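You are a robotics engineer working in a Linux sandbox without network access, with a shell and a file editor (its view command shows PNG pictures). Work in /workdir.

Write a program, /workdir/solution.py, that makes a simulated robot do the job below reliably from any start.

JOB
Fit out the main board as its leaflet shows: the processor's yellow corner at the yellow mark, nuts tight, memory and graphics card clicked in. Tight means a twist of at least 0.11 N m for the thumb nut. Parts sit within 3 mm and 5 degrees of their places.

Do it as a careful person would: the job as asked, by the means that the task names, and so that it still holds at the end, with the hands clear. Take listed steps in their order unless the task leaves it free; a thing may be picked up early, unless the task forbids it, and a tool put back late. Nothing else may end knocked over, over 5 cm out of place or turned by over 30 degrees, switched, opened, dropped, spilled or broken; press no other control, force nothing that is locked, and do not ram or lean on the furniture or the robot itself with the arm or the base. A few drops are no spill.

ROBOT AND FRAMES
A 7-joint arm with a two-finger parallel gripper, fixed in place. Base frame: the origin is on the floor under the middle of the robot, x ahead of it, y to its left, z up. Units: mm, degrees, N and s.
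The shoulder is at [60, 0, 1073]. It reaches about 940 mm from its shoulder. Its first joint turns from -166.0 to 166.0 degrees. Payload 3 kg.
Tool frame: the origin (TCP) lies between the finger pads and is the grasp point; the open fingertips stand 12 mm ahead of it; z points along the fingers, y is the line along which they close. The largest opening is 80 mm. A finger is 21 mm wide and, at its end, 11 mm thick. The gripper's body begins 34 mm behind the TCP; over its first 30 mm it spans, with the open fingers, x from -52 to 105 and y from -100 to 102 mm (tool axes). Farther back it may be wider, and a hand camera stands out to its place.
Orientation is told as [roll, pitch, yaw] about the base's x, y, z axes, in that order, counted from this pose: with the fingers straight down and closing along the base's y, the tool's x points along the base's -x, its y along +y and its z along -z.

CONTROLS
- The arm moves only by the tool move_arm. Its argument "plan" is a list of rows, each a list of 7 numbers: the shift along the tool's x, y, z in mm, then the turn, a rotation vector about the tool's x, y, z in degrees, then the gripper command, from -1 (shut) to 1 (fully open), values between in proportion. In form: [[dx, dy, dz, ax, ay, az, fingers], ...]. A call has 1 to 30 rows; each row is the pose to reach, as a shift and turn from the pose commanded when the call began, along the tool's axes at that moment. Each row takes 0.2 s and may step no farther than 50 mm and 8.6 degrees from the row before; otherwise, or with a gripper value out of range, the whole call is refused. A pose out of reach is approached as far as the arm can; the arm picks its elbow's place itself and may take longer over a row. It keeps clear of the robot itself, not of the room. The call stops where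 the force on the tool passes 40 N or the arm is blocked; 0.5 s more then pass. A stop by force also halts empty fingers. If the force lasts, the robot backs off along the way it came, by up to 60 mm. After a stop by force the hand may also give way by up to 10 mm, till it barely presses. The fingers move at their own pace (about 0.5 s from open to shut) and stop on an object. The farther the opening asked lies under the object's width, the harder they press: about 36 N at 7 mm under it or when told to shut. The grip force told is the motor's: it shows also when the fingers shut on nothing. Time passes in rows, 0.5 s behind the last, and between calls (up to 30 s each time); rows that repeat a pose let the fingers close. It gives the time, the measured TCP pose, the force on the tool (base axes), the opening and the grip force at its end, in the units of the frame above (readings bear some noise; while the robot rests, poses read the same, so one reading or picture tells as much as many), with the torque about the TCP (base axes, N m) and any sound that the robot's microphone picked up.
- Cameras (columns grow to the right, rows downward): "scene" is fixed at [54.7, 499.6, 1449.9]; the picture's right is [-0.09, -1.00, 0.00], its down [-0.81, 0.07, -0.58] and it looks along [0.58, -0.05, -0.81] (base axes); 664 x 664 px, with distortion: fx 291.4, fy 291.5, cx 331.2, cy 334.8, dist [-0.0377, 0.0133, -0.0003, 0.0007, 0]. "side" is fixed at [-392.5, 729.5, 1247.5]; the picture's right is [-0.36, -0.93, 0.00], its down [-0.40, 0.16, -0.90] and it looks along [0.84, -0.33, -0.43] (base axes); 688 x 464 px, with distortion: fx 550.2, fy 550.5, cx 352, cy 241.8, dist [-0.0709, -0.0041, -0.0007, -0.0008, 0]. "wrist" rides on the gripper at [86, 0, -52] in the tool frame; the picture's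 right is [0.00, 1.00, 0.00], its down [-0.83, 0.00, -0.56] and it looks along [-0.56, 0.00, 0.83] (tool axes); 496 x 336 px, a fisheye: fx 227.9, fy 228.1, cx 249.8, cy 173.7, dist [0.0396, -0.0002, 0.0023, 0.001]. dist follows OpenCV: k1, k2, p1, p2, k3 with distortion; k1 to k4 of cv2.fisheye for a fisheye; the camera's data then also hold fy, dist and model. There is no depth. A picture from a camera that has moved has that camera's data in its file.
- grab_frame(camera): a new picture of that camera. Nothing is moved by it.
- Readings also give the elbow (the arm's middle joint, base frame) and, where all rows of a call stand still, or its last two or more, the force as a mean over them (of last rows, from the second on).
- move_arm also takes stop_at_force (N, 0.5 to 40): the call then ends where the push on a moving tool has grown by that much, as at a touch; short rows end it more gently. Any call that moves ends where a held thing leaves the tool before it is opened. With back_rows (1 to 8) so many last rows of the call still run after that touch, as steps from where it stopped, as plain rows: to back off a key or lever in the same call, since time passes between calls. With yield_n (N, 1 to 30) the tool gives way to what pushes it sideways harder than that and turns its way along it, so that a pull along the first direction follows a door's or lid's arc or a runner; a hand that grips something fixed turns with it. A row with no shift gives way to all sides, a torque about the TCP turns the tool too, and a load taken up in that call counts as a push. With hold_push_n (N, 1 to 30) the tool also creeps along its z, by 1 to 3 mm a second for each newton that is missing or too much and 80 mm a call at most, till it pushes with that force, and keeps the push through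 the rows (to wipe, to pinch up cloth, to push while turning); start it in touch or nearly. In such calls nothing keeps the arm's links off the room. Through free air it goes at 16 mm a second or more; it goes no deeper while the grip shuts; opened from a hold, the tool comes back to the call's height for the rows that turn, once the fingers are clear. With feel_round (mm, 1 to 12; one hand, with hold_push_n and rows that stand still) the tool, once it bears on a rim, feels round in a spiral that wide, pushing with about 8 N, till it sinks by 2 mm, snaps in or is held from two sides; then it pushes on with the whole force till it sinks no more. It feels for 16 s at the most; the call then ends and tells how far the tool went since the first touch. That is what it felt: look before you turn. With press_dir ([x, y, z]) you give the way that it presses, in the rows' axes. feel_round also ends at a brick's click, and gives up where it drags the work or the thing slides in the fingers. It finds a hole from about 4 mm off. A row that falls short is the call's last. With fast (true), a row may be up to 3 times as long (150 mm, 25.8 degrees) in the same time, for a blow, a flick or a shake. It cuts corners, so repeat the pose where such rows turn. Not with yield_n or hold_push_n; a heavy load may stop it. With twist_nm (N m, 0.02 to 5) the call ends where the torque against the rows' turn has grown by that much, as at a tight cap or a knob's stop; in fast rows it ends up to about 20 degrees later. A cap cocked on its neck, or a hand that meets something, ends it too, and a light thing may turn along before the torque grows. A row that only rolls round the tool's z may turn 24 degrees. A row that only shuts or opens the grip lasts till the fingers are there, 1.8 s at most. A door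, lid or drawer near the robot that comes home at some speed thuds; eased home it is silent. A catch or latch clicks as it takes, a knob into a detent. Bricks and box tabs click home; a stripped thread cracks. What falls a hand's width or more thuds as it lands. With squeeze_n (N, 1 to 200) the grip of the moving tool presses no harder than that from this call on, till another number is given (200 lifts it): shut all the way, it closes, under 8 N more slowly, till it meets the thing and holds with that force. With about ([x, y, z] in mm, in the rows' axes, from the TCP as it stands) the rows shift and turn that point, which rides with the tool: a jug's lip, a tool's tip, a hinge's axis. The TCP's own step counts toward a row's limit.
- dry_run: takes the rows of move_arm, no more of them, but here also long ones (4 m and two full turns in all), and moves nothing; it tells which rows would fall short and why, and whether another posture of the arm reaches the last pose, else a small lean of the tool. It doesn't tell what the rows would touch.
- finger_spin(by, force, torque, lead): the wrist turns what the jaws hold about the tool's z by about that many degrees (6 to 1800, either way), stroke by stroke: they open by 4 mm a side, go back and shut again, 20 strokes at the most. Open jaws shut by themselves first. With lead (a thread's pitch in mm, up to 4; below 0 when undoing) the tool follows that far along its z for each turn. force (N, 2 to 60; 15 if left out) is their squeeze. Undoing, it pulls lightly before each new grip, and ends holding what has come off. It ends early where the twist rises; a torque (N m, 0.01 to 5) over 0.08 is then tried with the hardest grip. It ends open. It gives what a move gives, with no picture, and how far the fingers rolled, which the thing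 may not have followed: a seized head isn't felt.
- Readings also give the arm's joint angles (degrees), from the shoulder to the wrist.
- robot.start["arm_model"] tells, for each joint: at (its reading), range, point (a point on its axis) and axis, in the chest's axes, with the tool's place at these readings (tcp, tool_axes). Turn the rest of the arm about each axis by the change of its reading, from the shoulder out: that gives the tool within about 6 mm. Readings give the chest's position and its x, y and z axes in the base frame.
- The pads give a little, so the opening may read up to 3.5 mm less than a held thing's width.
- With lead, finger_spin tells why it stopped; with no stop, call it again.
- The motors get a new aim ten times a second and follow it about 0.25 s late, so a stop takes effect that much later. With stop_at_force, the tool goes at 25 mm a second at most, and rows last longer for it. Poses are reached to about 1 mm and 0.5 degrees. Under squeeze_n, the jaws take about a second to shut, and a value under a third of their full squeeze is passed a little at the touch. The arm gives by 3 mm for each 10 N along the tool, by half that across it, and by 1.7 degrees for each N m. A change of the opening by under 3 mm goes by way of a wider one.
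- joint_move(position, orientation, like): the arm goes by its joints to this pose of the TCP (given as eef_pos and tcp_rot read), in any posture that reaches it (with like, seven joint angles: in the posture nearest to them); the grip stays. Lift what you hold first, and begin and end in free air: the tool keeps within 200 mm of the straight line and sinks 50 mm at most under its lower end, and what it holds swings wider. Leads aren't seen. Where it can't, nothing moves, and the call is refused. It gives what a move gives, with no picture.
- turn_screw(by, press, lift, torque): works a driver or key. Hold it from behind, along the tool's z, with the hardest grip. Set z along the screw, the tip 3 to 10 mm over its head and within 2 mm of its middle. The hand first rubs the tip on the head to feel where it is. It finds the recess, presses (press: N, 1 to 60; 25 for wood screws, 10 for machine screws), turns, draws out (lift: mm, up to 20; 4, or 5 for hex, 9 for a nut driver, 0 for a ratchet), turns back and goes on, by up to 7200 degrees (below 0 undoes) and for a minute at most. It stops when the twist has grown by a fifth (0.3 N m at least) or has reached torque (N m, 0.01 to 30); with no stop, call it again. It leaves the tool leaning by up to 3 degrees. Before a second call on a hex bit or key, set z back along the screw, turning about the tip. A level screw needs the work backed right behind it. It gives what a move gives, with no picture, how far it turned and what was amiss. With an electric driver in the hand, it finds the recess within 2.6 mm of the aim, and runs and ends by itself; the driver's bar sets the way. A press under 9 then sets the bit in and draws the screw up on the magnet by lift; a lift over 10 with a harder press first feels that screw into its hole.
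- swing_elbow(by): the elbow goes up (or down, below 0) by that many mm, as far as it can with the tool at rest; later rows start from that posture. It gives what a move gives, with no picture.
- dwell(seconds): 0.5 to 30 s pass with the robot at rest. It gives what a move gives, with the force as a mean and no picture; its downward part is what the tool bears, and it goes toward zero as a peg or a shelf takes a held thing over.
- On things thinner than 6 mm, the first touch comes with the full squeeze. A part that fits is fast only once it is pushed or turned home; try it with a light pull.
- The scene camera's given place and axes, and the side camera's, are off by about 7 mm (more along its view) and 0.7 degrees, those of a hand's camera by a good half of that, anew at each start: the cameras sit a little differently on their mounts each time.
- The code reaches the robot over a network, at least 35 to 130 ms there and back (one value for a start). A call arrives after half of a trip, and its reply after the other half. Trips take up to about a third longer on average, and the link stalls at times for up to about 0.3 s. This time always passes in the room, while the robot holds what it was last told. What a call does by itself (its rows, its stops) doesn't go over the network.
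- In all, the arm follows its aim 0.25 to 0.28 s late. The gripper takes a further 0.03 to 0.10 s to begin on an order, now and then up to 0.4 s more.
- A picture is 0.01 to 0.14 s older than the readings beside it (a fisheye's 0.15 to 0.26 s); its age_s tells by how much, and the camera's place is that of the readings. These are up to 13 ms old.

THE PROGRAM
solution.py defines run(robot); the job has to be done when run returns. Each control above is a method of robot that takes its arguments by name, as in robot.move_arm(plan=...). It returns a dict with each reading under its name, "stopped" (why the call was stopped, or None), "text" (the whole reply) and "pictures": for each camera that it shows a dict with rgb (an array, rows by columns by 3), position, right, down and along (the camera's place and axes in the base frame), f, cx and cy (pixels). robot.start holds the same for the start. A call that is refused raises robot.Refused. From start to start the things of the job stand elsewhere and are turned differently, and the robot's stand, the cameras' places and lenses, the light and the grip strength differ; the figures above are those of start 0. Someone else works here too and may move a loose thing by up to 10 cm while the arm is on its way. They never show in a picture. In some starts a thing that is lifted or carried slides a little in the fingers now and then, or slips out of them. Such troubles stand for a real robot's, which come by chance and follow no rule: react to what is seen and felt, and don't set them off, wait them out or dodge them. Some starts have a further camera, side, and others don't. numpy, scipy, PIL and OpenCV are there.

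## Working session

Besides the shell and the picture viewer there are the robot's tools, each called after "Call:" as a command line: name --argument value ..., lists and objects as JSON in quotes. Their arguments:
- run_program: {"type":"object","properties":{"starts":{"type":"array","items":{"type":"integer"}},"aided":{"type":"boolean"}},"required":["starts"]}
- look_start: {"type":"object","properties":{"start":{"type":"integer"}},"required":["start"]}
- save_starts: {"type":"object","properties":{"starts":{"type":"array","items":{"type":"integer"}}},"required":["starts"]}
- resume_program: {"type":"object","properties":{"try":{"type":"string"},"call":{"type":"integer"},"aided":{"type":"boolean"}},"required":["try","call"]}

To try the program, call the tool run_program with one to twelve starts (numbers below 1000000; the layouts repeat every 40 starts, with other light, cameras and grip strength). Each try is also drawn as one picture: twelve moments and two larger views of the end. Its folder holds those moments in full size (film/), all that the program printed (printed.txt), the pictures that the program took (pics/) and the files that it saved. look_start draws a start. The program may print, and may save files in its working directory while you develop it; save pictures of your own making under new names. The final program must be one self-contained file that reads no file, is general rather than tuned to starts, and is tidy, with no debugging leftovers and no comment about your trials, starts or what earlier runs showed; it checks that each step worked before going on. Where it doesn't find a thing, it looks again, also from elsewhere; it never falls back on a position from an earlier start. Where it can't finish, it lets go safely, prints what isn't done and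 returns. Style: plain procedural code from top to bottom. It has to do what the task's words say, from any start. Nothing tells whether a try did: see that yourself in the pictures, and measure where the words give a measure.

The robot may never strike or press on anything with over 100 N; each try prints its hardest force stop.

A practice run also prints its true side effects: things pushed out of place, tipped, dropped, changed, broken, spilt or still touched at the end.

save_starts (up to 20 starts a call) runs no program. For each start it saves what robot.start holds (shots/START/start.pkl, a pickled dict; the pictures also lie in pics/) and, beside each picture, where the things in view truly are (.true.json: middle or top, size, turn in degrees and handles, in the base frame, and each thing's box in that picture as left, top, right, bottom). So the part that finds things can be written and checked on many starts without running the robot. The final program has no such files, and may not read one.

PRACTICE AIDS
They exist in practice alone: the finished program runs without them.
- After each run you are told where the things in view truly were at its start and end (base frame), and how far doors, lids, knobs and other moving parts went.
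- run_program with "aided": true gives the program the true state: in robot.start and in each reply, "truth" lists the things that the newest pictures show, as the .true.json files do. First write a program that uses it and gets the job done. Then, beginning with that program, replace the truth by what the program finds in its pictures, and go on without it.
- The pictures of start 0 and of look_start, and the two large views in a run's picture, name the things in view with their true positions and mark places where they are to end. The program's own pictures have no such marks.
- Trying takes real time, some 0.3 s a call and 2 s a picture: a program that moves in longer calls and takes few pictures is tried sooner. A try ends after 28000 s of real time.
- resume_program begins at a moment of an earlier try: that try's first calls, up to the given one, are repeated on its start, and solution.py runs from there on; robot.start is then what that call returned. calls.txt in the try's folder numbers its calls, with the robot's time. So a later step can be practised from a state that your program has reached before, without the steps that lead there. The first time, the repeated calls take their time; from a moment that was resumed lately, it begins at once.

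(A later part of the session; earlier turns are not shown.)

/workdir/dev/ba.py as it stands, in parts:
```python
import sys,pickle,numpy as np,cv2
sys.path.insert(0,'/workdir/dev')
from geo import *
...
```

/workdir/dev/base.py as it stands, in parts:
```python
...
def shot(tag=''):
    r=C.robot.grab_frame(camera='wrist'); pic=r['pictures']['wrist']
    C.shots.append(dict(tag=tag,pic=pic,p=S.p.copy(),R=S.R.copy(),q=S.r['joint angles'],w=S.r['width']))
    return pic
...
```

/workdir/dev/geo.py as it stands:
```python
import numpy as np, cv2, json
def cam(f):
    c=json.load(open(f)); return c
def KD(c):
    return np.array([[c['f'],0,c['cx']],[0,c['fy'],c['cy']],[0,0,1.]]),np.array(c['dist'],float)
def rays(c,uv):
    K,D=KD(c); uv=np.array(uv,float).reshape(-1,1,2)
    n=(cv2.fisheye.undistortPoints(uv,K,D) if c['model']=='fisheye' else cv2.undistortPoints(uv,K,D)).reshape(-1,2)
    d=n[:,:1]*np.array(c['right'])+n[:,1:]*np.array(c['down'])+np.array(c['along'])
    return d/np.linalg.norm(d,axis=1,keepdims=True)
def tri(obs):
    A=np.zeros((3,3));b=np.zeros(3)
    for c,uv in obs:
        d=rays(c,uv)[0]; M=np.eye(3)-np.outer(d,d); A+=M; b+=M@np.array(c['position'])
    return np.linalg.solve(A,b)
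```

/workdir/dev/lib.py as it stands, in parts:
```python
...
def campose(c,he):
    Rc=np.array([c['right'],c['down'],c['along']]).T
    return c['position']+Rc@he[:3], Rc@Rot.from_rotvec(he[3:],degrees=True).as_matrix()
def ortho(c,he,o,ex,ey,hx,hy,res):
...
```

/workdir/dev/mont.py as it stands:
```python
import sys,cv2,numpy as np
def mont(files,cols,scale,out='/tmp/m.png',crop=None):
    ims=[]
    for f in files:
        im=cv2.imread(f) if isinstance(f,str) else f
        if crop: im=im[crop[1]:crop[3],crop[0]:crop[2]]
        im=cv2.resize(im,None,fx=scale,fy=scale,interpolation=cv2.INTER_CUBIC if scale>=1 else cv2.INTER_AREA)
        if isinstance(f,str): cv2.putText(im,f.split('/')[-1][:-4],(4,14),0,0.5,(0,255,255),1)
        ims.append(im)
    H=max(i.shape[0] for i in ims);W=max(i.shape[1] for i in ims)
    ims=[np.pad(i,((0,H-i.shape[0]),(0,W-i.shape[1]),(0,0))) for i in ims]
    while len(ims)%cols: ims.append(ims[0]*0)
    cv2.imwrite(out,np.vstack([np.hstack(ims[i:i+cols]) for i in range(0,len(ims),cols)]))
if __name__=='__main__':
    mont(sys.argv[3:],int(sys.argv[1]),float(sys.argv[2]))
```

View /tmp/m.png

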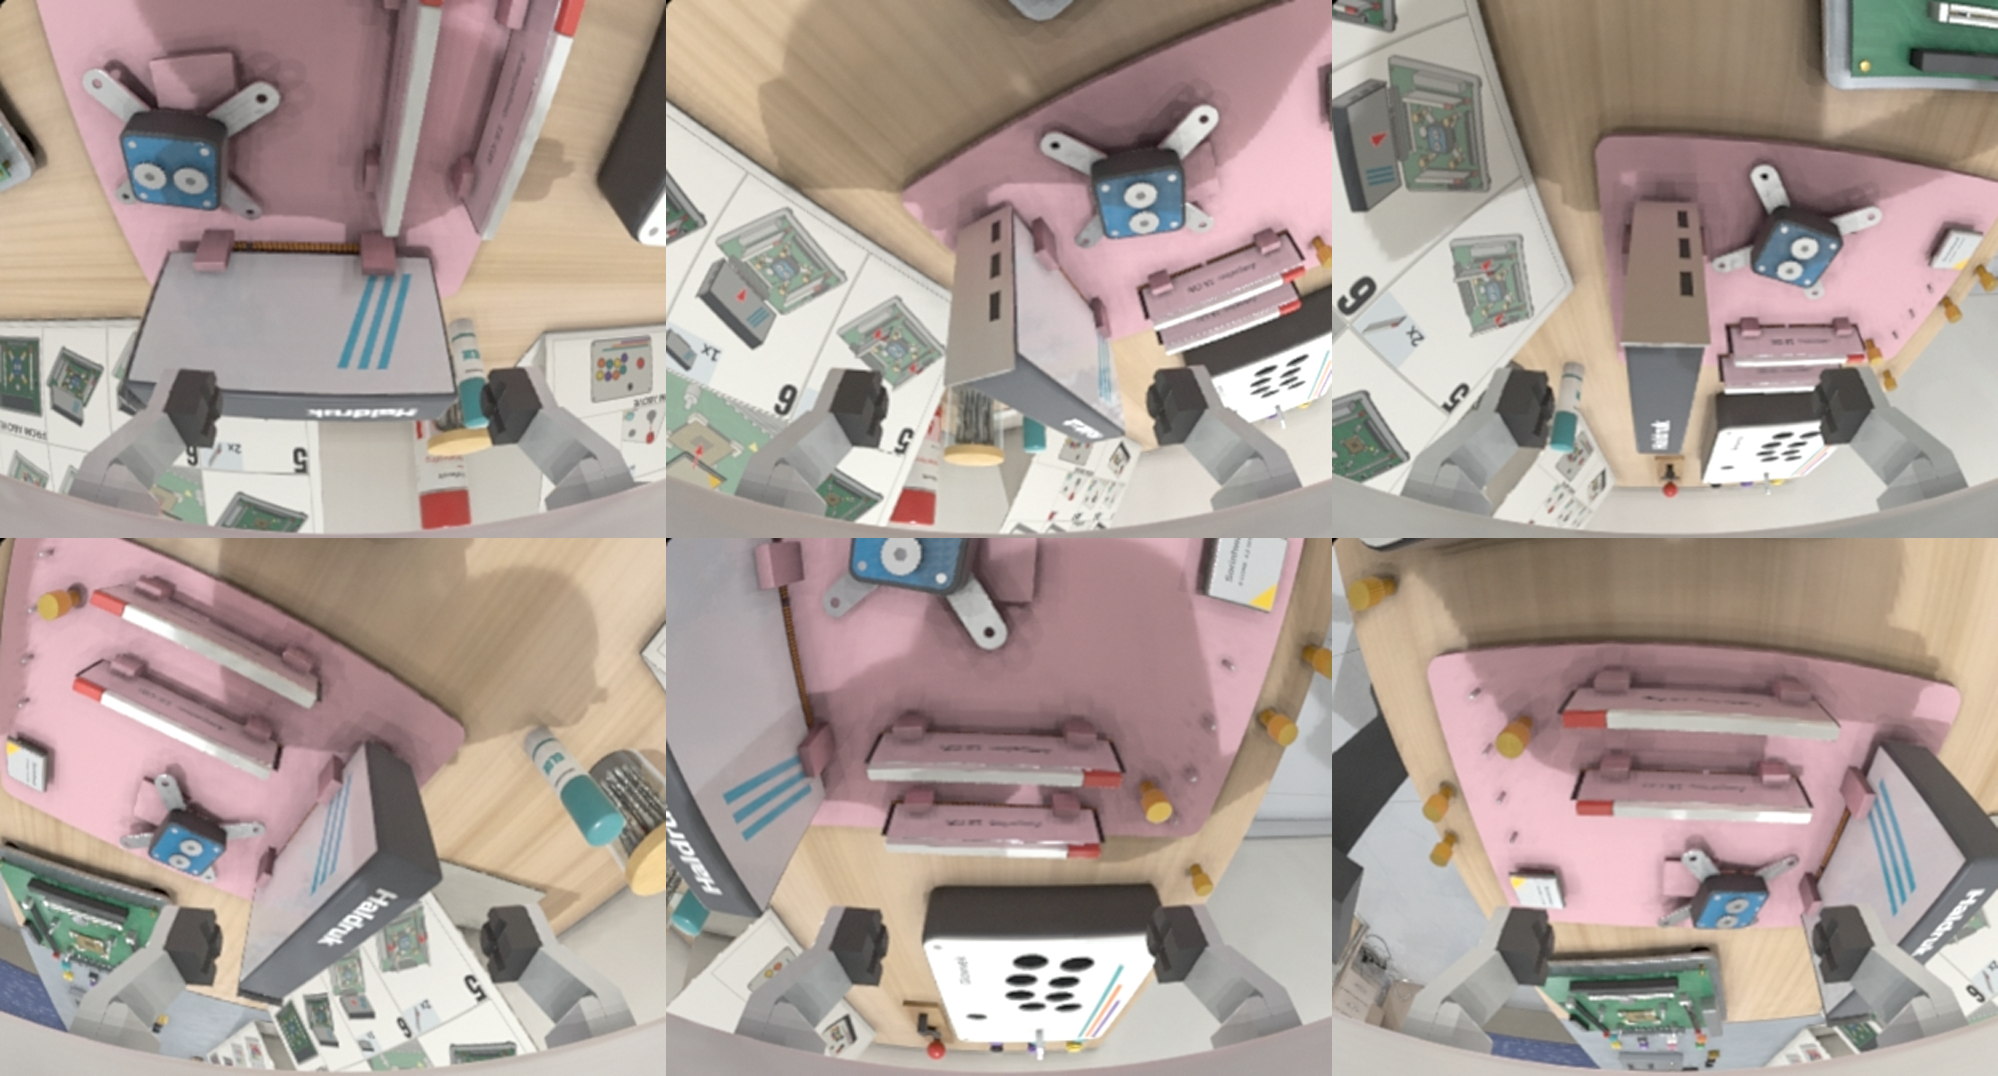

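```bash
cd /workdir; cat > /tmp/t.py <<'E'
import sys; sys.path.insert(0,'/workdir/dev')
from lib import *
from geo import KD
from mont import mont
R0=np.diag([-1.,1,-1])
cand=[]
for i in range(40):
    s=pickle.load(open(f'/workdir/shots/{i}/start.pkl','rb')); p=np.array(s['eef_pos'])
    for cn in('scene','side'):
        c=s['pictures'][cn]; d=p+[0,0,60]-c['position']; n=np.linalg.norm(d); d/=n
        K,D=KD(c); Rc=np.array([c['right'],c['down'],c['along']])
        pr=lambda X:cv2.projectPoints((np.atleast_2d(X)-c['position'])@Rc.T,np.zeros(3),np.zeros(3),K,D)[0].reshape(-1,2)
        u=pr(p+[0,0,60])[0]; H,W=c['rgb'].shape[:2]; sc=c['f']/n
        if 90*sc<u[0]<W-90*sc and 40*sc<u[1]<H-70*sc: cand.append((i,cn,d,sc,c,p))
def show(i,cn,d,sc,c,p):
    K,D=KD(c); Rc=np.array([c['right'],c['down'],c['along']])
    ex=np.cross(d,[0,0,1.]);ex/=np.linalg.norm(ex);ey=np.cross(ex,d)
    X,Y=np.meshgrid(np.arange(-150,150.1,.5),np.arange(190,-40.1,-.5))
    P=p+X.reshape(-1,1)*ex+Y.reshape(-1,1)*ey
    uv=cv2.projectPoints((P-c['position'])@Rc.T,np.zeros(3),np.zeros(3),K,D)[0].reshape(*X.shape,2).astype(np.float32)
    im=cv2.remap(c['rgb'],uv,None,cv2.INTER_CUBIC)[...,::-1].copy()
    for x in range(-140,150,20):
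        for y in range(-20,190,20): cv2.circle(im,(int((x+150)*2),int((190-y)*2)),1,(0,0,255) if x and y else (0,255,0),-1)
    cv2.putText(im,f'{i} {cn} {d.round(2)}',(5,15),0,.5,(0,255,255)); return im
a=sorted(cand,key=lambda k:-(abs(k[2][1])*4+k[3]))[:3]+sorted(cand,key=lambda k:-(abs(k[2][0])*4+k[3]))[:3]
mont([show(*k) for k in a],3,1)
E
python3 /tmp/t.py
```

```text
(no output)
```

View /tmp/m.png

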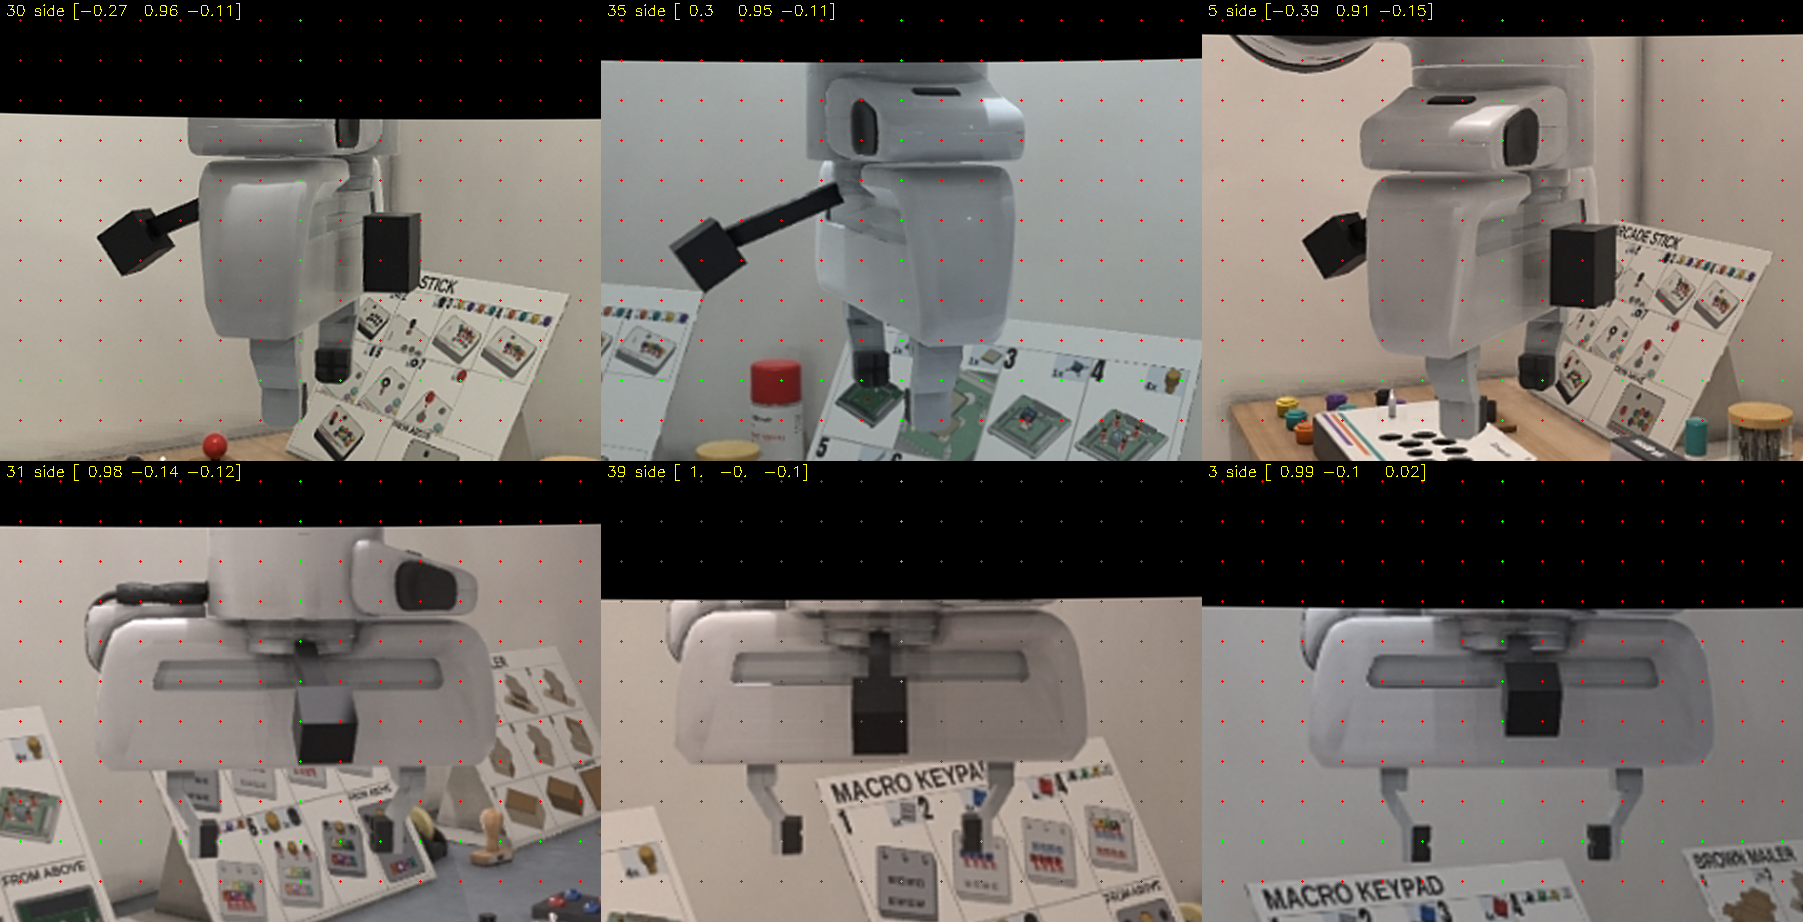

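```bash
cd /workdir
mkdir -p src; cat > src/10_geometry.py <<'E'
import cv2
import numpy as np
from scipy.spatial.transform import Rotation

UP = np.array([0.0, 0.0, 1.0])
DOWNWARD = np.diag([-1.0, 1.0, -1.0, 1.0])  # the tool with tcp_rot = [0, 0, 0]


# ---------------------------------------------------------------- frames (4 x 4 matrices, mm and degrees)

def frame(at=(0, 0, 0), turn=(0, 0, 0)):
    """A frame from a place and a rotation vector."""
    result = np.eye(4)
    result[:3, :3] = Rotation.from_rotvec(np.array(turn, float), degrees=True).as_matrix()
    result[:3, 3] = at
    return result


def shift(x=0.0, y=0.0, z=0.0):
    return frame((x, y, z))


def spin(x=0.0, y=0.0, z=0.0):
    return frame(turn=(x, y, z))


def inverse(pose):
    return np.linalg.inv(pose)


def carry(pose, points):
    """Points given in a frame, told in the frame's parent."""
    return np.asarray(points, float) @ pose[:3, :3].T + pose[:3, 3]


def turn_of(pose):
    return Rotation.from_matrix(pose[:3, :3]).as_rotvec(degrees=True)


def yaw_of(pose):
    return np.degrees(np.arctan2(-pose[0, 1], pose[1, 1]))


def tilt_of(pose):
    return np.degrees(np.arccos(np.clip(pose[2, 2], -1, 1)))


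def wrap(angle):
    return (angle + 180.0) % 360.0 - 180.0


def unit(vectors):
    vectors = np.asarray(vectors, float)
    return vectors / np.maximum(np.linalg.norm(vectors, axis=-1, keepdims=True), 1e-9)


def gap(first, second):
    """Distance and angle between two frames."""
    step = inverse(first) @ second
    return np.linalg.norm(step[:3, 3]), np.linalg.norm(turn_of(step))
E
cat > src/20_vision.py <<'E'


# ---------------------------------------------------------------- pictures

def make_view(picture, tool=None, width=80.0):
    """A picture with its lens and, as the camera reports it, its frame."""
    told = np.eye(4)
    told[:3, :3] = Rotation.from_matrix(np.array([picture[k] for k in ("right", "down", "along")]).T).as_matrix()
    told[:3, 3] = picture["position"]
    image = cv2.GaussianBlur(np.asarray(picture["rgb"], np.float32), (0, 0), 0.6)
    return {"image": image, "told": told, "tool": tool, "width": width,
            "focus": np.array([picture["f"], picture.get("fy", picture["f"])]),
            "middle": np.array([picture["cx"], picture["cy"]]),
            "dist": np.array(picture.get("dist", np.zeros(5)), float), "fisheye": picture.get("model") == "fisheye"}


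def camera_of(view):
    return view["told"] if view["tool"] is None else view["told"] @ state["mount"]


def to_pixels(view, local):
    """Pixels of points given in the camera's frame."""
    k = view["dist"]
    if view["fisheye"]:
        radius = np.maximum(np.hypot(local[..., 0], local[..., 1]), 1e-9)
        angle = np.arctan2(radius, local[..., 2])
        a2 = angle ** 2
        flat = local[..., :2] * (angle * (1 + a2 * (k[0] + a2 * (k[1] + a2 * (k[2] + a2 * k[3])))) / radius)[..., None]
    else:
        x, y = np.moveaxis(local[..., :2] / np.maximum(local[..., 2:], 1e-3), -1, 0)
        r2 = np.minimum(x * x + y * y, 4.0)
        gain = 1 + r2 * (k[0] + r2 * (k[1] + r2 * k[4]))
        flat = np.stack([x * gain + 2 * k[2] * x * y + k[3] * (r2 + 2 * x * x),
                         y * gain + 2 * k[3] * x * y + k[2] * (r2 + 2 * y * y)], -1)
    return flat * view["focus"] + view["middle"]


def project(view, points):
    return to_pixels(view, carry(inverse(camera_of(view)), points))


def colours_at(view, pixels):
    flat = pixels.reshape(-1, 2).astype(np.float32)
    padded = np.resize(flat, (len(flat) // 1000 + 1, 1000, 2))
    colours = cv2.remap(view["image"], padded, None, cv2.INTER_LINEAR, borderMode=cv2.BORDER_REPLICATE)
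    return colours.reshape(-1, 3)[:len(flat)].reshape(*pixels.shape[:-1], 3)


def hidden_by(eye, points, boxes):
    """Which points lie behind one of the boxes (low and high corners), seen from the eye."""
    rays = points - eye
    rays = np.where(np.abs(rays) < 1e-9, 1e-9, rays)
    hidden = np.zeros(points.shape[:-1], bool)
    for low, high in boxes:
        near, far = (np.array(low) - eye) / rays, (np.array(high) - eye) / rays
        enter, leave = np.minimum(near, far).max(-1), np.maximum(near, far).min(-1)
        hidden |= (enter < leave) & (enter < 1) & (leave > 0)
    return hidden


def finger_boxes(width, margin=0.0):
    """The fingers in the tool frame, at this opening."""
    boxes = []
    for inner, outer, top, tip in ((0, 12, -11, 12), (4, 20, -22, -8), (10, 27, -36, -18)):
        for side in (-1, 1):
            low, high = sorted((side * (width / 2 + inner), side * (width / 2 + outer)))
            boxes.append((np.array([-10.5, low, top]) - margin, np.array([10.5, high, tip]) + margin))
    return boxes


def in_sight(view, points):
    """Which points fall inside the picture and are not behind the hand."""
    camera = camera_of(view)
    local = carry(inverse(camera), points)
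    pixels = to_pixels(view, local)
    size = np.array(view["image"].shape[1::-1])
    seen = (local[..., 2] > 5) & (pixels > 3).all(-1) & (pixels < size - 4).all(-1)
    if view["tool"] is not None:
        to_tool = inverse(view["tool"])
        seen &= np.linalg.norm(pixels - view["middle"], axis=-1) < 0.49 * size[0]
        boxes = finger_boxes(view["width"], 1.5) + [((-26, -102, -105), (26, 102, -32))]
        seen &= ~hidden_by(carry(to_tool, camera[:3, 3]), carry(to_tool, points), boxes)
    return seen


# ---------------------------------------------------------------- outlines, and fitting them to pictures
# An outline is a table with a row for each edge point: its place, the edge's direction, the direction
# into the face, the face's normal, and the mix of red, green and blue that is higher inside than outside.

def edge(start, end, normal, mix, step=2.0, margin=0.8):
    """A straight edge with its face on the left, seen against the normal."""
    start, end = np.array(start, float), np.array(end, float)
    length = np.linalg.norm(end - start)
    along = (end - start) / length
    count = max(1, round((length - 2 * margin) / step))
    places = start + np.outer(margin + (np.arange(count) + 0.5) / count * (length - 2 * margin), along)
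    return np.c_[places, np.tile(np.r_[along, np.cross(normal, along), normal, mix], (count, 1))]


def polygon(corners, z, mix, step=2.0):
    """A level face; the corners run counterclockwise."""
    return np.vstack([edge((*a, z), (*b, z), UP, mix, step) for a, b in zip(corners, [*corners[1:], corners[0]])])


def rectangle(x0, x1, y0, y1, z, mix, step=2.0):
    return polygon([(x0, y0), (x1, y0), (x1, y1), (x0, y1)], z, mix, step)


def disc(x, y, z, radius, mix, count=12):
    angle = np.arange(count) * 2 * np.pi / count
    out = np.c_[np.cos(angle), np.sin(angle), np.zeros(count)]
    return np.c_[out * radius + (x, y, z), np.cross(UP, out), -out, np.tile(np.r_[UP, mix], (count, 1))]


def placed(pose, outline):
    """An outline moved by a frame."""
    turned = (outline[:, 3:12].reshape(-1, 3, 3) @ pose[:3, :3].T).reshape(-1, 9)
    return np.c_[carry(pose, outline[:, :3]), turned, outline[:, 12:]]


def match_edges(view, outline, pose, reach):
    """For each edge point in sight: the nearest fitting edge in the picture, within reach pixels."""
    eye = carry(inverse(pose), camera_of(view)[:3, 3])
    rows = outline(eye) if callable(outline) else outline
    rows = rows[(unit(eye - rows[:, :3]) * rows[:, 9:12]).sum(1) > 0.12]
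    rows = rows[in_sight(view, carry(pose, rows[:, :3]))]
    pixels, ahead, inside = (project(view, carry(pose, rows[:, :3] + d))
                             for d in (0, 0.2 * rows[:, 3:6], 0.2 * rows[:, 6:9]))
    along = unit(ahead - pixels)
    across = along[:, ::-1] * (1, -1)
    across *= np.sign((across * (inside - pixels)).sum(1, keepdims=True))
    steps = np.arange(-reach - 1, reach + 1.01, 0.5)
    line = pixels[:, None] + steps[:, None] * across[:, None]
    colours = sum(colours_at(view, line + k * along[:, None]) for k in (-0.7, 0.7)) / 2
    level = (colours * rows[:, None, 12:15]).sum(2)
    rise = level[:, 3:] - level[:, :-3]
    steps = (steps[3:] + steps[:-3]) / 2
    left, peak, right = rise[:, :-2], rise[:, 1:-1], rise[:, 2:]
    merit = np.where((peak >= left) & (peak > right), peak, 0) * np.exp(-0.5 * (steps[1:-1] / reach) ** 2)
    best = np.arange(len(rows)), merit.argmax(1)
    left, peak, right = left[best], peak[best], right[best]
    offset = steps[1:-1][best[1]] + 0.25 * (right - left) / np.maximum(2 * peak - left - right, 1e-3)
    weight = np.clip((peak / (colours.mean((1, 2)) + 30) - 0.025) / 0.08, 0, 1) * (merit[best] > 0)
    return {"rows": rows, "across": across, "goal": pixels + np.clip(offset, -reach, reach)[:, None] * across,
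            "weight": weight}


def misses(views, matches, pose, mount):
    """How many pixels each edge point lies off its match."""
    return np.concatenate([
        ((to_pixels(view, carry(inverse(view["told"] @ mount) @ pose, match["rows"][:, :3])) - match["goal"])
         * match["across"]).sum(1) for view, match in zip(views, matches)])


def fit(outline, guess, views, slack, reaches=(6, 4, 3, 2, 2), mount_slack=(0,) * 6):
    """Moves the outline from the guess till it lies on the wrist pictures' edges.

    slack tells how far the guess may be off along and about its own axes; mount_slack does so for the camera's
    mount, which is then corrected too. Returns the pose and the share of the edge points that were found.
    """
    spread = np.array([*slack, *mount_slack], float)
    free = np.flatnonzero(spread)
    values, mount = np.zeros(12), state["mount"]

    def frames(v):
        return guess @ frame(v[:3], v[3:6]), mount @ frame(v[6:9], v[9:])

    for reach in reaches:
        matches = [match_edges(view, outline, frames(values)[0], reach) for view in views]
        weight = np.concatenate([match["weight"] for match in matches])
        if len(weight) < 6:
            return guess, 0.0
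        miss = misses(views, matches, *frames(values))
        slope = np.array([misses(views, matches, *frames(values + 0.01 * np.eye(12)[i])) - miss
                          for i in free]).T / 0.01
        step, prior = np.zeros(len(free)), 1 / spread[free] ** 2
        for scale in reach * np.array([0.6, 0.4, 0.25, 0.2, 0.2]):
            trust = weight / (1 + ((miss + slope @ step) / scale) ** 2) ** 2
            step = -np.linalg.solve(slope.T @ (slope * trust[:, None]) + np.diag(prior),
                                    slope.T @ (trust * miss) + prior * values[free])
        values[free] += step
        pose, state["mount"] = frames(values)
    return pose, float(np.mean(weight * np.exp(-0.5 * ((miss + slope @ step) / 0.7) ** 2)))
E
cat > /tmp/bm.py <<'E'
import sys,pickle; sys.path.insert(0,'/workdir/dev')
for f in('10_geometry','20_vision'): exec(open(f'/workdir/src/{f}.py').read())
state={'mount':frame([-0.37,2.65,4.92],[.02,.28,.05])}
sh=pickle.load(open('/workdir/runs/006_start38/shots.pkl','rb'))
def tool(s):
    T=np.eye(4);T[:3,:3]=s['R'];T[:3,3]=s['p'];return T
views=[make_view(s['pic'],tool(s),s['w']) for s in sh]
RD=(1,0,0);YE=(.6,.3,-.8);RE=(1,-1,0);BR=(.4,.3,.3)
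P={}
P['tri']=polygon([(-34,-48),(-25,-57),(-25,-48)],29,YE,1.5)
P['bat']=disc(0,36,32,10,RD,24)
for k in range(7): P[f'cap{k}']=disc(-27+9*k,-79,38,3.3,BR,8)
for sx in(-1,1):
    for sy in(-1,1):
        P[f'stud{sx}{sy}']=disc(39*sx,-24+39*sy,37,6,RD)
        P[f'screw{sx}{sy}']=disc(96*sx,96*sy,31,2.6,YE,8)
    P[f'red{sx}']=rectangle(69*sx-5,69*sx+5,-98,-88,41,RE)
    P[f'white{sx}']=rectangle(69*sx-5,69*sx+5,41,50,41,RD)
P['gold']=rectangle(-19,19,-43,-5,32,YE,3)
P['core']=rectangle(-7,7,-31,-17,32,(-.6,-.3,.8),3)
P['guide']=np.vstack([placed(shift(0,-24,0)@spin(z=a),np.vstack([edge((24,12,36),(24,24,36),UP,RD),edge((24,24,36),(12,24,36),UP,RD)])) for a in(0,90,180,270)])
P['guidein']=np.vstack([placed(shift(0,-24,0)@spin(z=a),np.vstack([edge((20.3,20.3,36),(20.3,12,36),UP,BR),edge((12,20.3,36),(20.3,20.3,36),UP,BR)])) for a in(0,90,180,270)])
P['pcie']=rectangle(-38,62,62,72.5,39,RD,4)
P['pcb']=rectangle(-102,102,-102,102,29,(-1,1,0),6)
P['chip']=rectangle(-96.5,-82.5,10,24,30,(.5,-1,.5),3)
for k in range(3): P[f'fin{k}']=rectangle(-50,50,-88.3-4.5*k,-86.3-4.5*k,43,BR,6)
for sx in(-1,1): P[f'slot{sx}']=np.vstack([edge((69*sx+4,-85,37),(69*sx+4,38,37),UP,(0,-1,0),5),edge((69*sx-4,38,37),(69*sx-4,-85,37),UP,(0,-1,0),5)])
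P['io']=rectangle(84,101,-88,30,50,RD,5)
P['bar']=rectangle(-50,70,86,98,40,(0,-1,0),5)
B=shift(457,367,740)@spin(z=-127.4)@shift(-1.1)
D={k:np.zeros(5) for k in P}
def mod(k,d=None):
    d=D[k] if d is None else d
    o=P[k].copy(); o[:,:3]+=d[:3]-o[:,6:9]*np.array([d[3],d[4] if k[:3] in('red','whi','pci','fin','io','bar') else d[3],0]); return o
use=[k for k in P if k[:3] in('tri','bat','cap','stu','scr','gol','pci','gui')]
for it in range(6):
    B,sc=fit(np.vstack([mod(k) for k in use]),B,views,(5,5,5,0,0,5),(3,2) if it<2 else (2,),mount_slack=(5,5,5,1,1,1))
    for k in P:
        rr=4 if it<2 else 2
        o=np.c_[mod(k),np.arange(len(P[k]))]
        ms=[match_edges(v,o,B,rr) for v in views]; w=np.concatenate([m['weight'] for m in ms])
        def f(d):
            oo=mod(k,d); return misses(views,[dict(m,rows=oo[m['rows'][:,15].astype(int)]) for m in ms],B,state['mount'])
        r=f(D[k]); J=np.array([f(D[k]+.01*e)-r for e in np.eye(5)]).T/.01; s=np.zeros(5)
        for scl in(2,1,.6,.5):
            t=w/(1+((r+J@s)/scl)**2)**2; s=-np.linalg.solve(J.T@(J*t[:,None])+np.eye(5)*.5,J.T@(t*r))
        D[k]=D[k]+s
        if it==5:
            o=mod(k); e=r+J@s
            print(f'{k:10s}',o[:,:3].min(0).round(2),o[:,:3].max(0).round(2),'mid',((o[:,:2].min(0)+o[:,:2].max(0))/2).round(2),'grow',D[k][3:].round(2),'mad %.2f inl %.2f'%(np.median(abs(e[w>.5])),np.mean(w*(abs(e)<.7))))
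print(sc,B[:3,3],yaw_of(B),state['mount'][:3,3],turn_of(state['mount']))
M=np.vstack([mod(k) for k in use])
for v,s in zip(views,sh):
    b,sc=fit(M,B,[v],(5,5,5,0,0,0),(2,2)); cam=v['told']; off=(inverse(v['tool'])@cam)[:3,3]-[85.83,0,-52.5]
    print(s['tag'],(b[:3,3]-B[:3,3]).round(2),(v['tool'][:3,:3]@off).round(2),round(sc,2))
E
python3 /tmp/bm.py
```

```text
tri        [-33.65 -57.38  29.55] [-24.97 -48.7   29.55] mid [-29.31 -53.04] grow [0.48 0.  ] mad 0.28 inl 0.84
bat        [-9.98 26.47 33.05] [ 9.98 46.43 33.05] mid [ 0.   36.45] grow [-0.02  0.  ] mad 0.21 inl 0.97
cap0       [-29.88 -83.31  34.67] [-24.1  -77.54  34.67] mid [-26.99 -80.42] grow [-0.41  0.  ] mad 0.18 inl 0.92
cap1       [-20.9  -83.32  34.63] [-15.13 -77.55  34.63] mid [-18.02 -80.43] grow [-0.41  0.  ] mad 0.19 inl 0.93
cap2       [-11.94 -83.36  34.59] [ -6.1  -77.52  34.59] mid [ -9.02 -80.44] grow [-0.38  0.  ] mad 0.21 inl 0.93
cap3       [ -2.87 -83.32  34.63] [  2.94 -77.51  34.63] mid [ 3.000e-02 -8.041e+01] grow [-0.4  0. ] mad 0.21 inl 0.94
cap4       [  6.12 -83.33  34.69] [ 11.93 -77.52  34.69] mid [  9.02 -80.42] grow [-0.39  0.  ] mad 0.18 inl 0.93
cap5       [ 15.07 -83.41  34.6 ] [ 20.95 -77.54  34.6 ] mid [ 18.01 -80.47] grow [-0.36  0.  ] mad 0.20 inl 0.95
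cap6       [ 24.1  -83.42  34.68] [ 29.96 -77.57  34.68] mid [ 27.03 -80.49] grow [-0.37  0.  ] mad 0.20 inl 0.91
stud-1-1   [-44.65 -68.16  39.92] [-33.32 -56.84  39.92] mid [-38.99 -62.5 ] grow [-0.34  0.  ] mad 0.21 inl 0.91
screw-1-1  [-98.77 -98.1   30.53] [-93.58 -92.91  30.53] mid [-96.17 -95.51] grow [-0.  0.] mad 0.25 inl 0.66
stud-11    [-44.62   9.9   39.84] [-33.39  21.14  39.84] mid [-39.    15.52] grow [-0.38  0.  ] mad 0.22 inl 0.91
screw-11   [-98.64  93.75  30.52] [-93.32  99.07  30.52] mid [-95.98  96.41] grow [0.06 0.  ] mad 0.22 inl 0.68
red-1      [-73.79 -96.78  41.87] [-64.6  -87.05  41.87] mid [-69.2  -91.92] grow [-0.4  -0.14] mad 0.30 inl 0.74
white-1    [-73.56  40.03  42.21] [-64.41  49.66  42.21] mid [-68.98  44.85] grow [-0.42  0.31] mad 0.27 inl 0.83
stud1-1    [ 33.38 -68.2   39.83] [ 44.66 -56.92  39.83] mid [ 39.02 -62.56] grow [-0.36  0.  ] mad 0.21 inl 0.92
screw1-1   [ 93.23 -98.34  30.8 ] [ 98.64 -92.93  30.8 ] mid [ 95.94 -95.63] grow [0.1 0. ] mad 0.23 inl 0.51
stud11     [33.44  9.82 39.82] [44.64 21.02 39.82] mid [39.04 15.42] grow [-0.4  0. ] mad 0.24 inl 0.88
screw11    [93.22 93.62 30.69] [98.61 99.02 30.69] mid [95.92 96.32] grow [0.1 0. ] mad 0.26 inl 0.80
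red1       [ 64.43 -96.55  41.98] [ 73.57 -86.98  41.98] mid [ 69.   -91.77] grow [-0.43 -0.22] mad 0.31 inl 0.75
white1     [64.49 39.88 42.31] [73.66 49.71 42.31] mid [69.08 44.79] grow [-0.42  0.41] mad 0.27 inl 0.89
gold       [-19.17 -42.76  31.98] [19.23 -4.36 31.98] mid [  0.03 -23.56] grow [0.2 0. ] mad 0.30 inl 0.46
core       [ -7.   -30.57  32.33] [  7.08 -16.49  32.33] mid [  0.04 -23.53] grow [0.04 0.  ] mad 0.24 inl 0.42
guide      [-23.71 -47.27  35.11] [23.78  0.22 35.11] mid [  0.03 -23.52] grow [-0.26  0.  ] mad 0.21 inl 0.88
guidein    [-20.08 -43.65  34.95] [20.13 -3.43 34.95] mid [ 2.000e-02 -2.354e+01] grow [0.19 0.  ] mad 0.26 inl 0.89
pcie       [-37.28  61.73  39.46] [61.38 71.14 39.46] mid [12.05 66.43] grow [-0.67 -0.55] mad 0.30 inl 0.83
pcb        [-102.44 -101.98   28.95] [102.34 102.79  28.95] mid [-0.05  0.41] grow [0.39 0.  ] mad 0.27 inl 0.31
chip       [-96.82  10.61  30.18] [-83.05  24.38  30.18] mid [-89.94  17.49] grow [-0.12  0.  ] mad 0.20 inl 0.54
fin0       [-50.26 -89.04  40.1 ] [ 50.15 -86.17  40.1 ] mid [-6.000e-02 -8.761e+01] grow [0.2  0.43] mad 0.20 inl 0.83
fin1       [-49.95 -93.75  40.42] [ 50.12 -91.25  40.42] mid [ 9.00e-02 -9.25e+01] grow [0.03 0.25] mad 0.16 inl 0.73
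fin2       [-49.73 -98.78  40.82] [ 49.96 -96.1   40.82] mid [  0.12 -97.44] grow [-0.16  0.34] mad 0.28 inl 0.56
slot-1     [-71.43 -81.65  36.68] [-67.07  34.69  36.68] mid [-69.25 -23.48] grow [-1.82  0.  ] mad 0.40 inl 0.59
slot1      [ 66.66 -81.67  36.9 ] [71.35 34.68 36.9 ] mid [ 69.   -23.49] grow [-1.65  0.  ] mad 0.49 inl 0.50
io         [ 87.09 -87.58  48.53] [103.88  30.34  48.53] mid [ 95.48 -28.62] grow [-0.11 -0.04] mad 0.36 inl 0.52
bar        [-50.19  86.18  40.76] [70.32 97.07 40.76] mid [10.07 91.63] grow [ 0.25 -0.56] mad 0.39 inl 0.35
0.7770431691245554 [457.70093578 367.53557069 738.5899765 ] -127.4634165760456 [-0.41330073  2.30192871  5.44286236] [-0.01805938  0.31340619  0.12735799]
-37_230_85 [-0.23 -0.01  0.17] [-0.03  0.37  0.17] 0.78
-37_150_58 [ 0.08 -0.03 -0.02] [0.49 0.2  0.1 ] 0.82
-37_150_68 [0.23 0.06 0.14] [0.39 0.09 0.37] 0.82
-37_150_68 [-0.14 -0.01 -0.05] [ 0.09 -0.01 -0.03] 0.8
-37_200_42 [ 0.24 -0.2  -0.46] [ 0.51 -0.03 -0.04] 0.72
8_230_85 [-0.2  -0.04  0.13] [-0.34 -0.39  0.36] 0.79
8_150_58 [ 0.18  0.04 -0.03] [ 0.58 -0.2   0.04] 0.79
8_150_68 [ 0.15 -0.08 -0.14] [ 0.16 -0.15  0.15] 0.81
8_150_68 [-0.13 -0.48  0.45] [ 0.08 -0.14  0.27] 0.83
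8_200_42 [-0.14 -0.01  0.21] [0.22 0.12 0.19] 0.77
53_230_85 [-0.19 -0.28  0.1 ] [ 0.2  -0.94  0.48] 0.8
53_150_58 [-0.02 -0.01 -0.21] [ 0.44 -0.64 -0.25] 0.81
53_150_68 [-0.13 -0.03  0.26] [ 0.11 -0.77  0.12] 0.82
53_150_68 [-0.14  0.09 -0.01] [ 0.14 -0.44  0.02] 0.83
53_200_42 [-0.3  -0.43  0.16] [ 0.33 -0.27 -0.08] 0.79
98_230_85 [-0.17  0.2   0.09] [ 0.56 -0.73  0.01] 0.79
98_150_58 [-0.16  0.01 -0.08] [ 0.77 -0.61  0.08] 0.75
98_150_68 [-0.04 -0.34 -0.13] [ 0.98 -0.82 -0.08] 0.82
98_150_68 [-0.02  0.24  0.13] [ 0.68 -0.72  0.22] 0.79
98_200_42 [-0.    0.04 -0.16] [ 0.76 -0.58 -0.38] 0.72
143_230_85 [ 0.2   0.15 -0.05] [ 1.74 -0.58  0.31] 0.83
143_150_58 [0.11 0.18 0.19] [ 1.01 -0.29  0.15] 0.78
143_150_68 [-0.08  0.25 -0.22] [ 1.07 -0.34 -0.3 ] 0.82
143_150_68 [0.12 0.05 0.25] [ 1.27 -0.44  0.  ] 0.83
143_200_42 [ 0.29 -0.25  0.04] [ 1.33 -0.33 -0.21] 0.76
188_230_85 [-0.04  0.04  0.21] [ 1.55 -0.01  0.37] 0.82
188_150_58 [ 0.1  -0.07  0.01] [ 1.26  0.01 -0.06] 0.82
188_150_68 [-0.01  0.2  -0.02] [ 1.47  0.08 -0.05] 0.88
188_150_68 [ 0.08 -0.1   0.04] [ 1.37 -0.22 -0.05] 0.87
188_200_42 [ 0.12  0.33 -0.22] [ 1.   -0.04 -0.44] 0.78
```

```bash
cd /workdir; cat > /tmp/t.py <<'E'
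import sys; sys.path.insert(0,'/workdir/dev')
from lib import *
from mont import mont
D=[];ims=[]
for i in range(40):
    s=pickle.load(open(f'/workdir/shots/{i}/start.pkl','rb')); c=s['pictures']['wrist']
    d=c['position']-s['eef_pos']; D.append(d)
    im=c['rgb'].astype(float); body=np.median(im[322:334,60:130].reshape(-1,3),axis=0)
    if i<14: print(i,d.round(1),c['along'],c['f'],c['cx'],c['cy'],c['dist'],c['age_s'],body, im[30:220,60:430].mean((0,1)).round())
    ims.append(np.hstack([c['rgb'][215:,90:200,::-1],c['rgb'][215:,310:420,::-1]]))
print(np.mean(D,0),np.std(D,0))
mont(ims[:9],3,2.8)
# fit: cam - eef = R*a + b
for f in('006_start38','008_start0'):
    sh=pickle.load(open(f'/workdir/runs/{f}/shots.pkl','rb'))
    A=np.vstack([np.c_[s['R'],np.eye(3)] for s in sh]); b=np.concatenate([s['pic']['position']-s['p'] for s in sh])
    x=np.linalg.lstsq(A,b,rcond=None)[0]; print(x.round(2),(A@x-b).reshape(-1,3).std(0))
E
python3 /tmp/t.py
```

```text
0 [-87.   -0.4  52.3] [ 0.5614 -0.     -0.8275] 227.9 249.8 173.7 [ 0.0396 -0.0002  0.0023  0.001 ] 0.21 [130. 130. 127.] [140. 140. 135.]
1 [-86.3   0.8  52.5] [ 0.5626 -0.0016 -0.8267] 227.9 249.8 173.7 [ 0.0396 -0.0002  0.0023  0.001 ] 0.173 [123. 120. 114.] [137. 123. 114.]
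2 [-86.2  -0.8  52.5] [ 0.5603  0.0017 -0.8283] 227.9 249.8 173.7 [ 0.0396 -0.0002  0.0023  0.001 ] 0.224 [122. 115. 108.] [150. 142. 134.]
3 [-85.3   0.7  50.7] [ 5.621e-01  1.000e-04 -8.271e-01] 227.9 249.8 173.7 [ 0.0396 -0.0002  0.0023  0.001 ] 0.196 [120. 117. 124.] [112. 104. 106.]
4 [-86.3  -1.   52.3] [ 5.616e-01  6.000e-04 -8.275e-01] 227.9 249.8 173.7 [ 0.0396 -0.0002  0.0023  0.001 ] 0.218 [113. 109.  98.] [142. 126. 113.]
5 [-86.1   0.   50.9] [ 5.627e-01  1.000e-04 -8.267e-01] 227.9 249.8 173.7 [ 0.0396 -0.0002  0.0023  0.001 ] 0.166 [126. 122. 118.] [136. 131. 124.]
6 [-85.8  -0.1  52.4] [ 5.632e-01 -7.000e-04 -8.263e-01] 227.9 249.8 173.7 [ 0.0396 -0.0002  0.0023  0.001 ] 0.22 [116. 115. 116.] [107. 102. 102.]
7 [-86.8   0.5  52.3] [ 5.626e-01  6.000e-04 -8.267e-01] 227.9 249.8 173.7 [ 0.0396 -0.0002  0.0023  0.001 ] 0.179 [115. 108. 101.] [127. 110. 101.]
8 [-87.2   0.6  52.9] [ 5.621e-01 -4.000e-04 -8.271e-01] 227.9 249.8 173.7 [ 0.0396 -0.0002  0.0023  0.001 ] 0.234 [99. 99. 96.] [112. 102.  95.]
9 [-85.8   0.4  52.5] [ 0.5619  0.001  -0.8272] 227.9 249.8 173.7 [ 0.0396 -0.0002  0.0023  0.001 ] 0.17 [135. 133. 127.] [ 97. 101.  94.]
10 [-85.7  -0.1  52.7] [ 0.5611  0.     -0.8278] 227.9 249.8 173.7 [ 0.0396 -0.0002  0.0023  0.001 ] 0.206 [91. 89. 87.] [121. 110. 105.]
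11 [-86.7   0.7  52.6] [ 5.622e-01 -2.000e-04 -8.270e-01] 227.9 249.8 173.7 [ 0.0396 -0.0002  0.0023  0.001 ] 0.241 [117. 120. 124.] [132. 129. 127.]
12 [-87.   -0.1  52.4] [ 0.5626 -0.0014 -0.8267] 227.9 249.8 173.7 [ 0.0396 -0.0002  0.0023  0.001 ] 0.221 [117. 117. 116.] [136. 124. 122.]
13 [-86.7  -1.   52.5] [ 5.630e-01 -7.000e-04 -8.265e-01] 227.9 249.8 173.7 [ 0.0396 -0.0002  0.0023  0.001 ] 0.258 [106. 104. 103.] [127. 122. 115.]
[-8.6400e+01 -7.5000e-03  5.2325e+01] [0.58266629 0.5689409  0.48463904]
[ 86.33   0.   -51.71   0.72  -0.12   0.73] [0.17633876 0.13239138 0.17324443]
[ 8.637e+01  3.000e-02 -5.184e+01 -5.700e-01 -3.500e-01  5.300e-01] [0.12576812 0.14785361 0.16498066]
```

View /tmp/m.png

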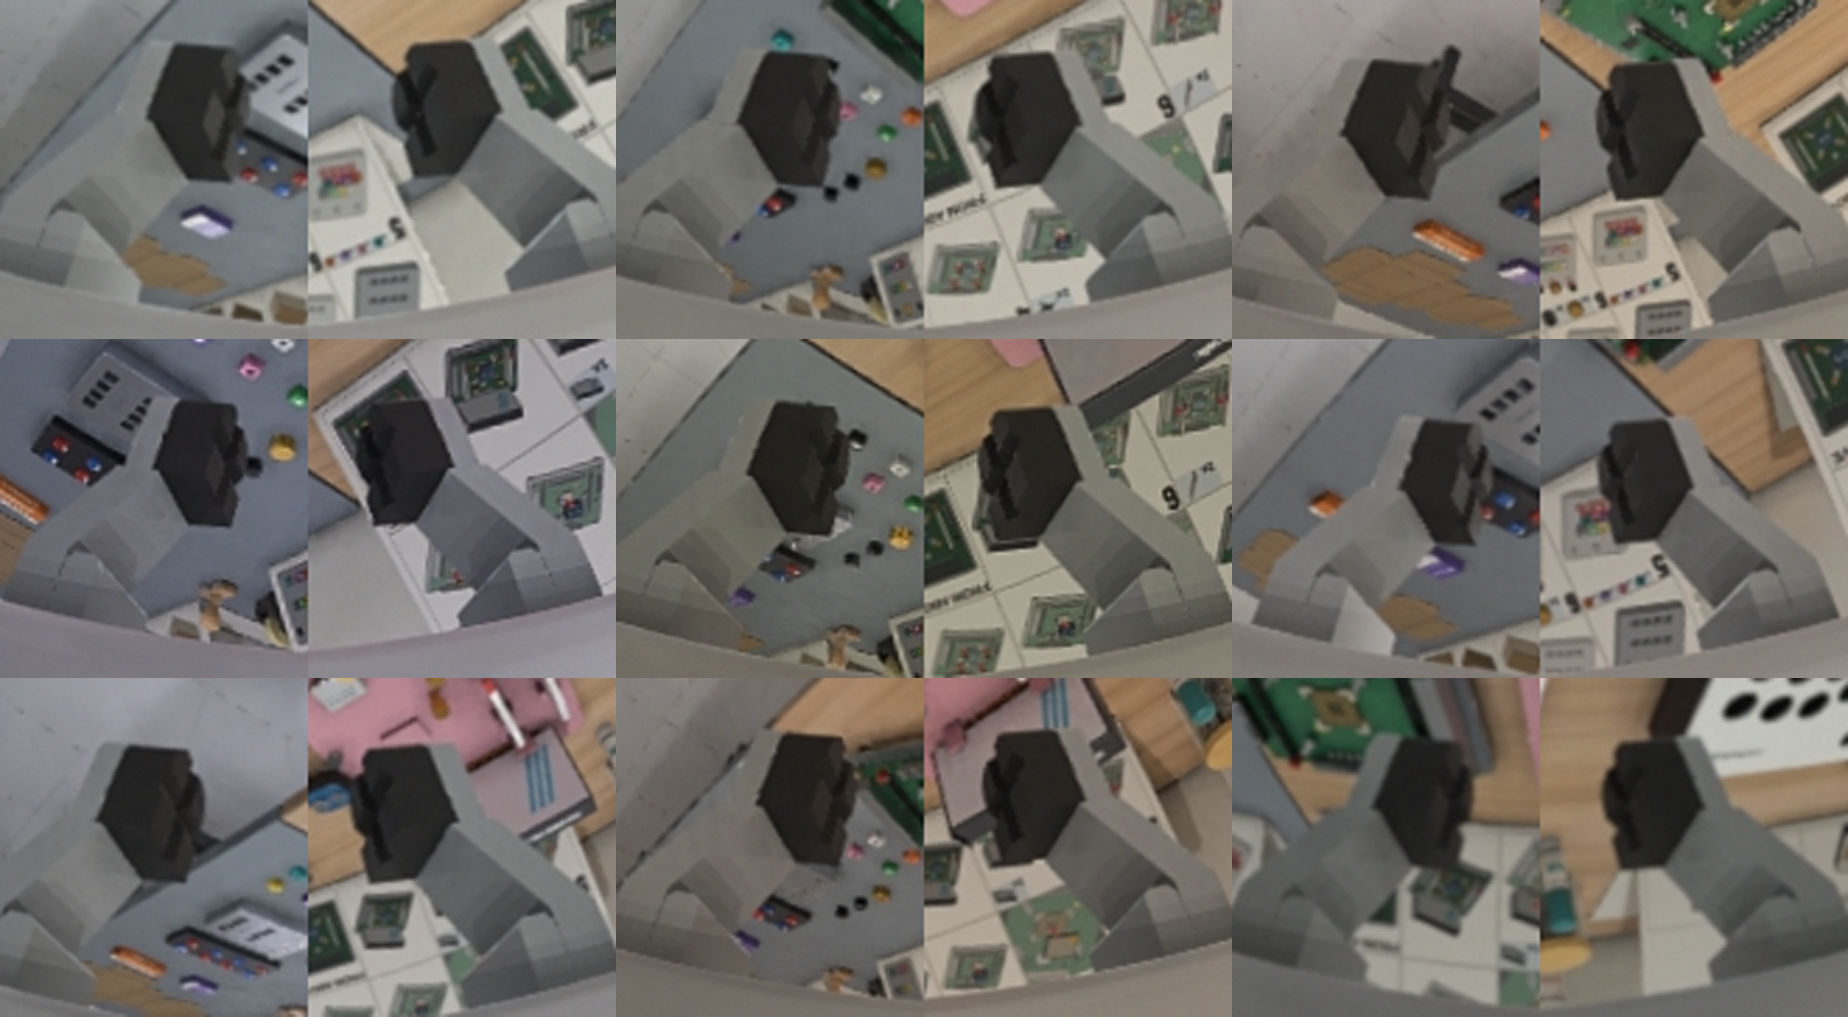

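```bash
cd /workdir; cat >> /tmp/bm.py <<'E'
print('-----')
N=np.mean([inverse(v['tool'])@v['told'] for v in views],0); print(N.round(4))
N=frame([86.35,0,-51.8],turn_of(N))
orig=[v['told'].copy() for v in views]
for a,b in((0,0),(1,1),(.5,.5),(0,1),(1,0)):
    for v,o in zip(views,orig):
        t=v['tool']@N; v['told']=o@frame(turn=b*turn_of(inverse(o)@t)); v['told'][:3,3]=(1-a)*o[:3,3]+a*t[:3,3]
    B,sc=fit(M,B,views,(5,5,5,0,0,5),(3,2,2),mount_slack=(5,5,5,1,1,1))
    e=np.array([fit(M,B,[v],(5,5,5,0,0,0),(2,2))[0][:3,3]-B[:3,3] for v in views])
    print(a,b,round(sc,3),e.std(0).round(3),B[:3,3].round(2),state['mount'][:3,3].round(2),turn_of(state['mount']).round(2))
E
python3 /tmp/bm.py | sed -n '/-----/,$p'
```

```text
-----
[[ 1.00000e-04 -8.26900e-01 -5.62300e-01  8.64122e+01]
 [ 1.00000e+00 -1.00000e-04  3.00000e-04 -2.22900e-01]
 [-3.00000e-04 -5.62300e-01  8.26900e-01 -5.24202e+01]
 [ 0.00000e+00  0.00000e+00  0.00000e+00  1.00000e+00]]
0 0 0.777 [0.152 0.191 0.179] [457.7  367.53 738.58] [-0.42  2.31  5.46] [-0.02  0.31  0.13]
1 1 0.78 [0.138 0.188 0.169] [456.97 367.65 737.97] [-0.59  2.58  5.42] [0.06 0.36 0.08]
0.5 0.5 0.785 [0.12  0.177 0.155] [457.33 367.6  738.28] [-0.49  2.45  5.44] [0.02 0.34 0.1 ]
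0 1 0.769 [0.189 0.188 0.182] [457.71 367.51 738.73] [-0.55  2.35  5.34] [-0.02  0.35  0.09]
1 0 0.78 [0.117 0.2   0.173] [456.95 367.68 737.86] [-0.44  2.55  5.53] [0.07 0.32 0.1 ]
```

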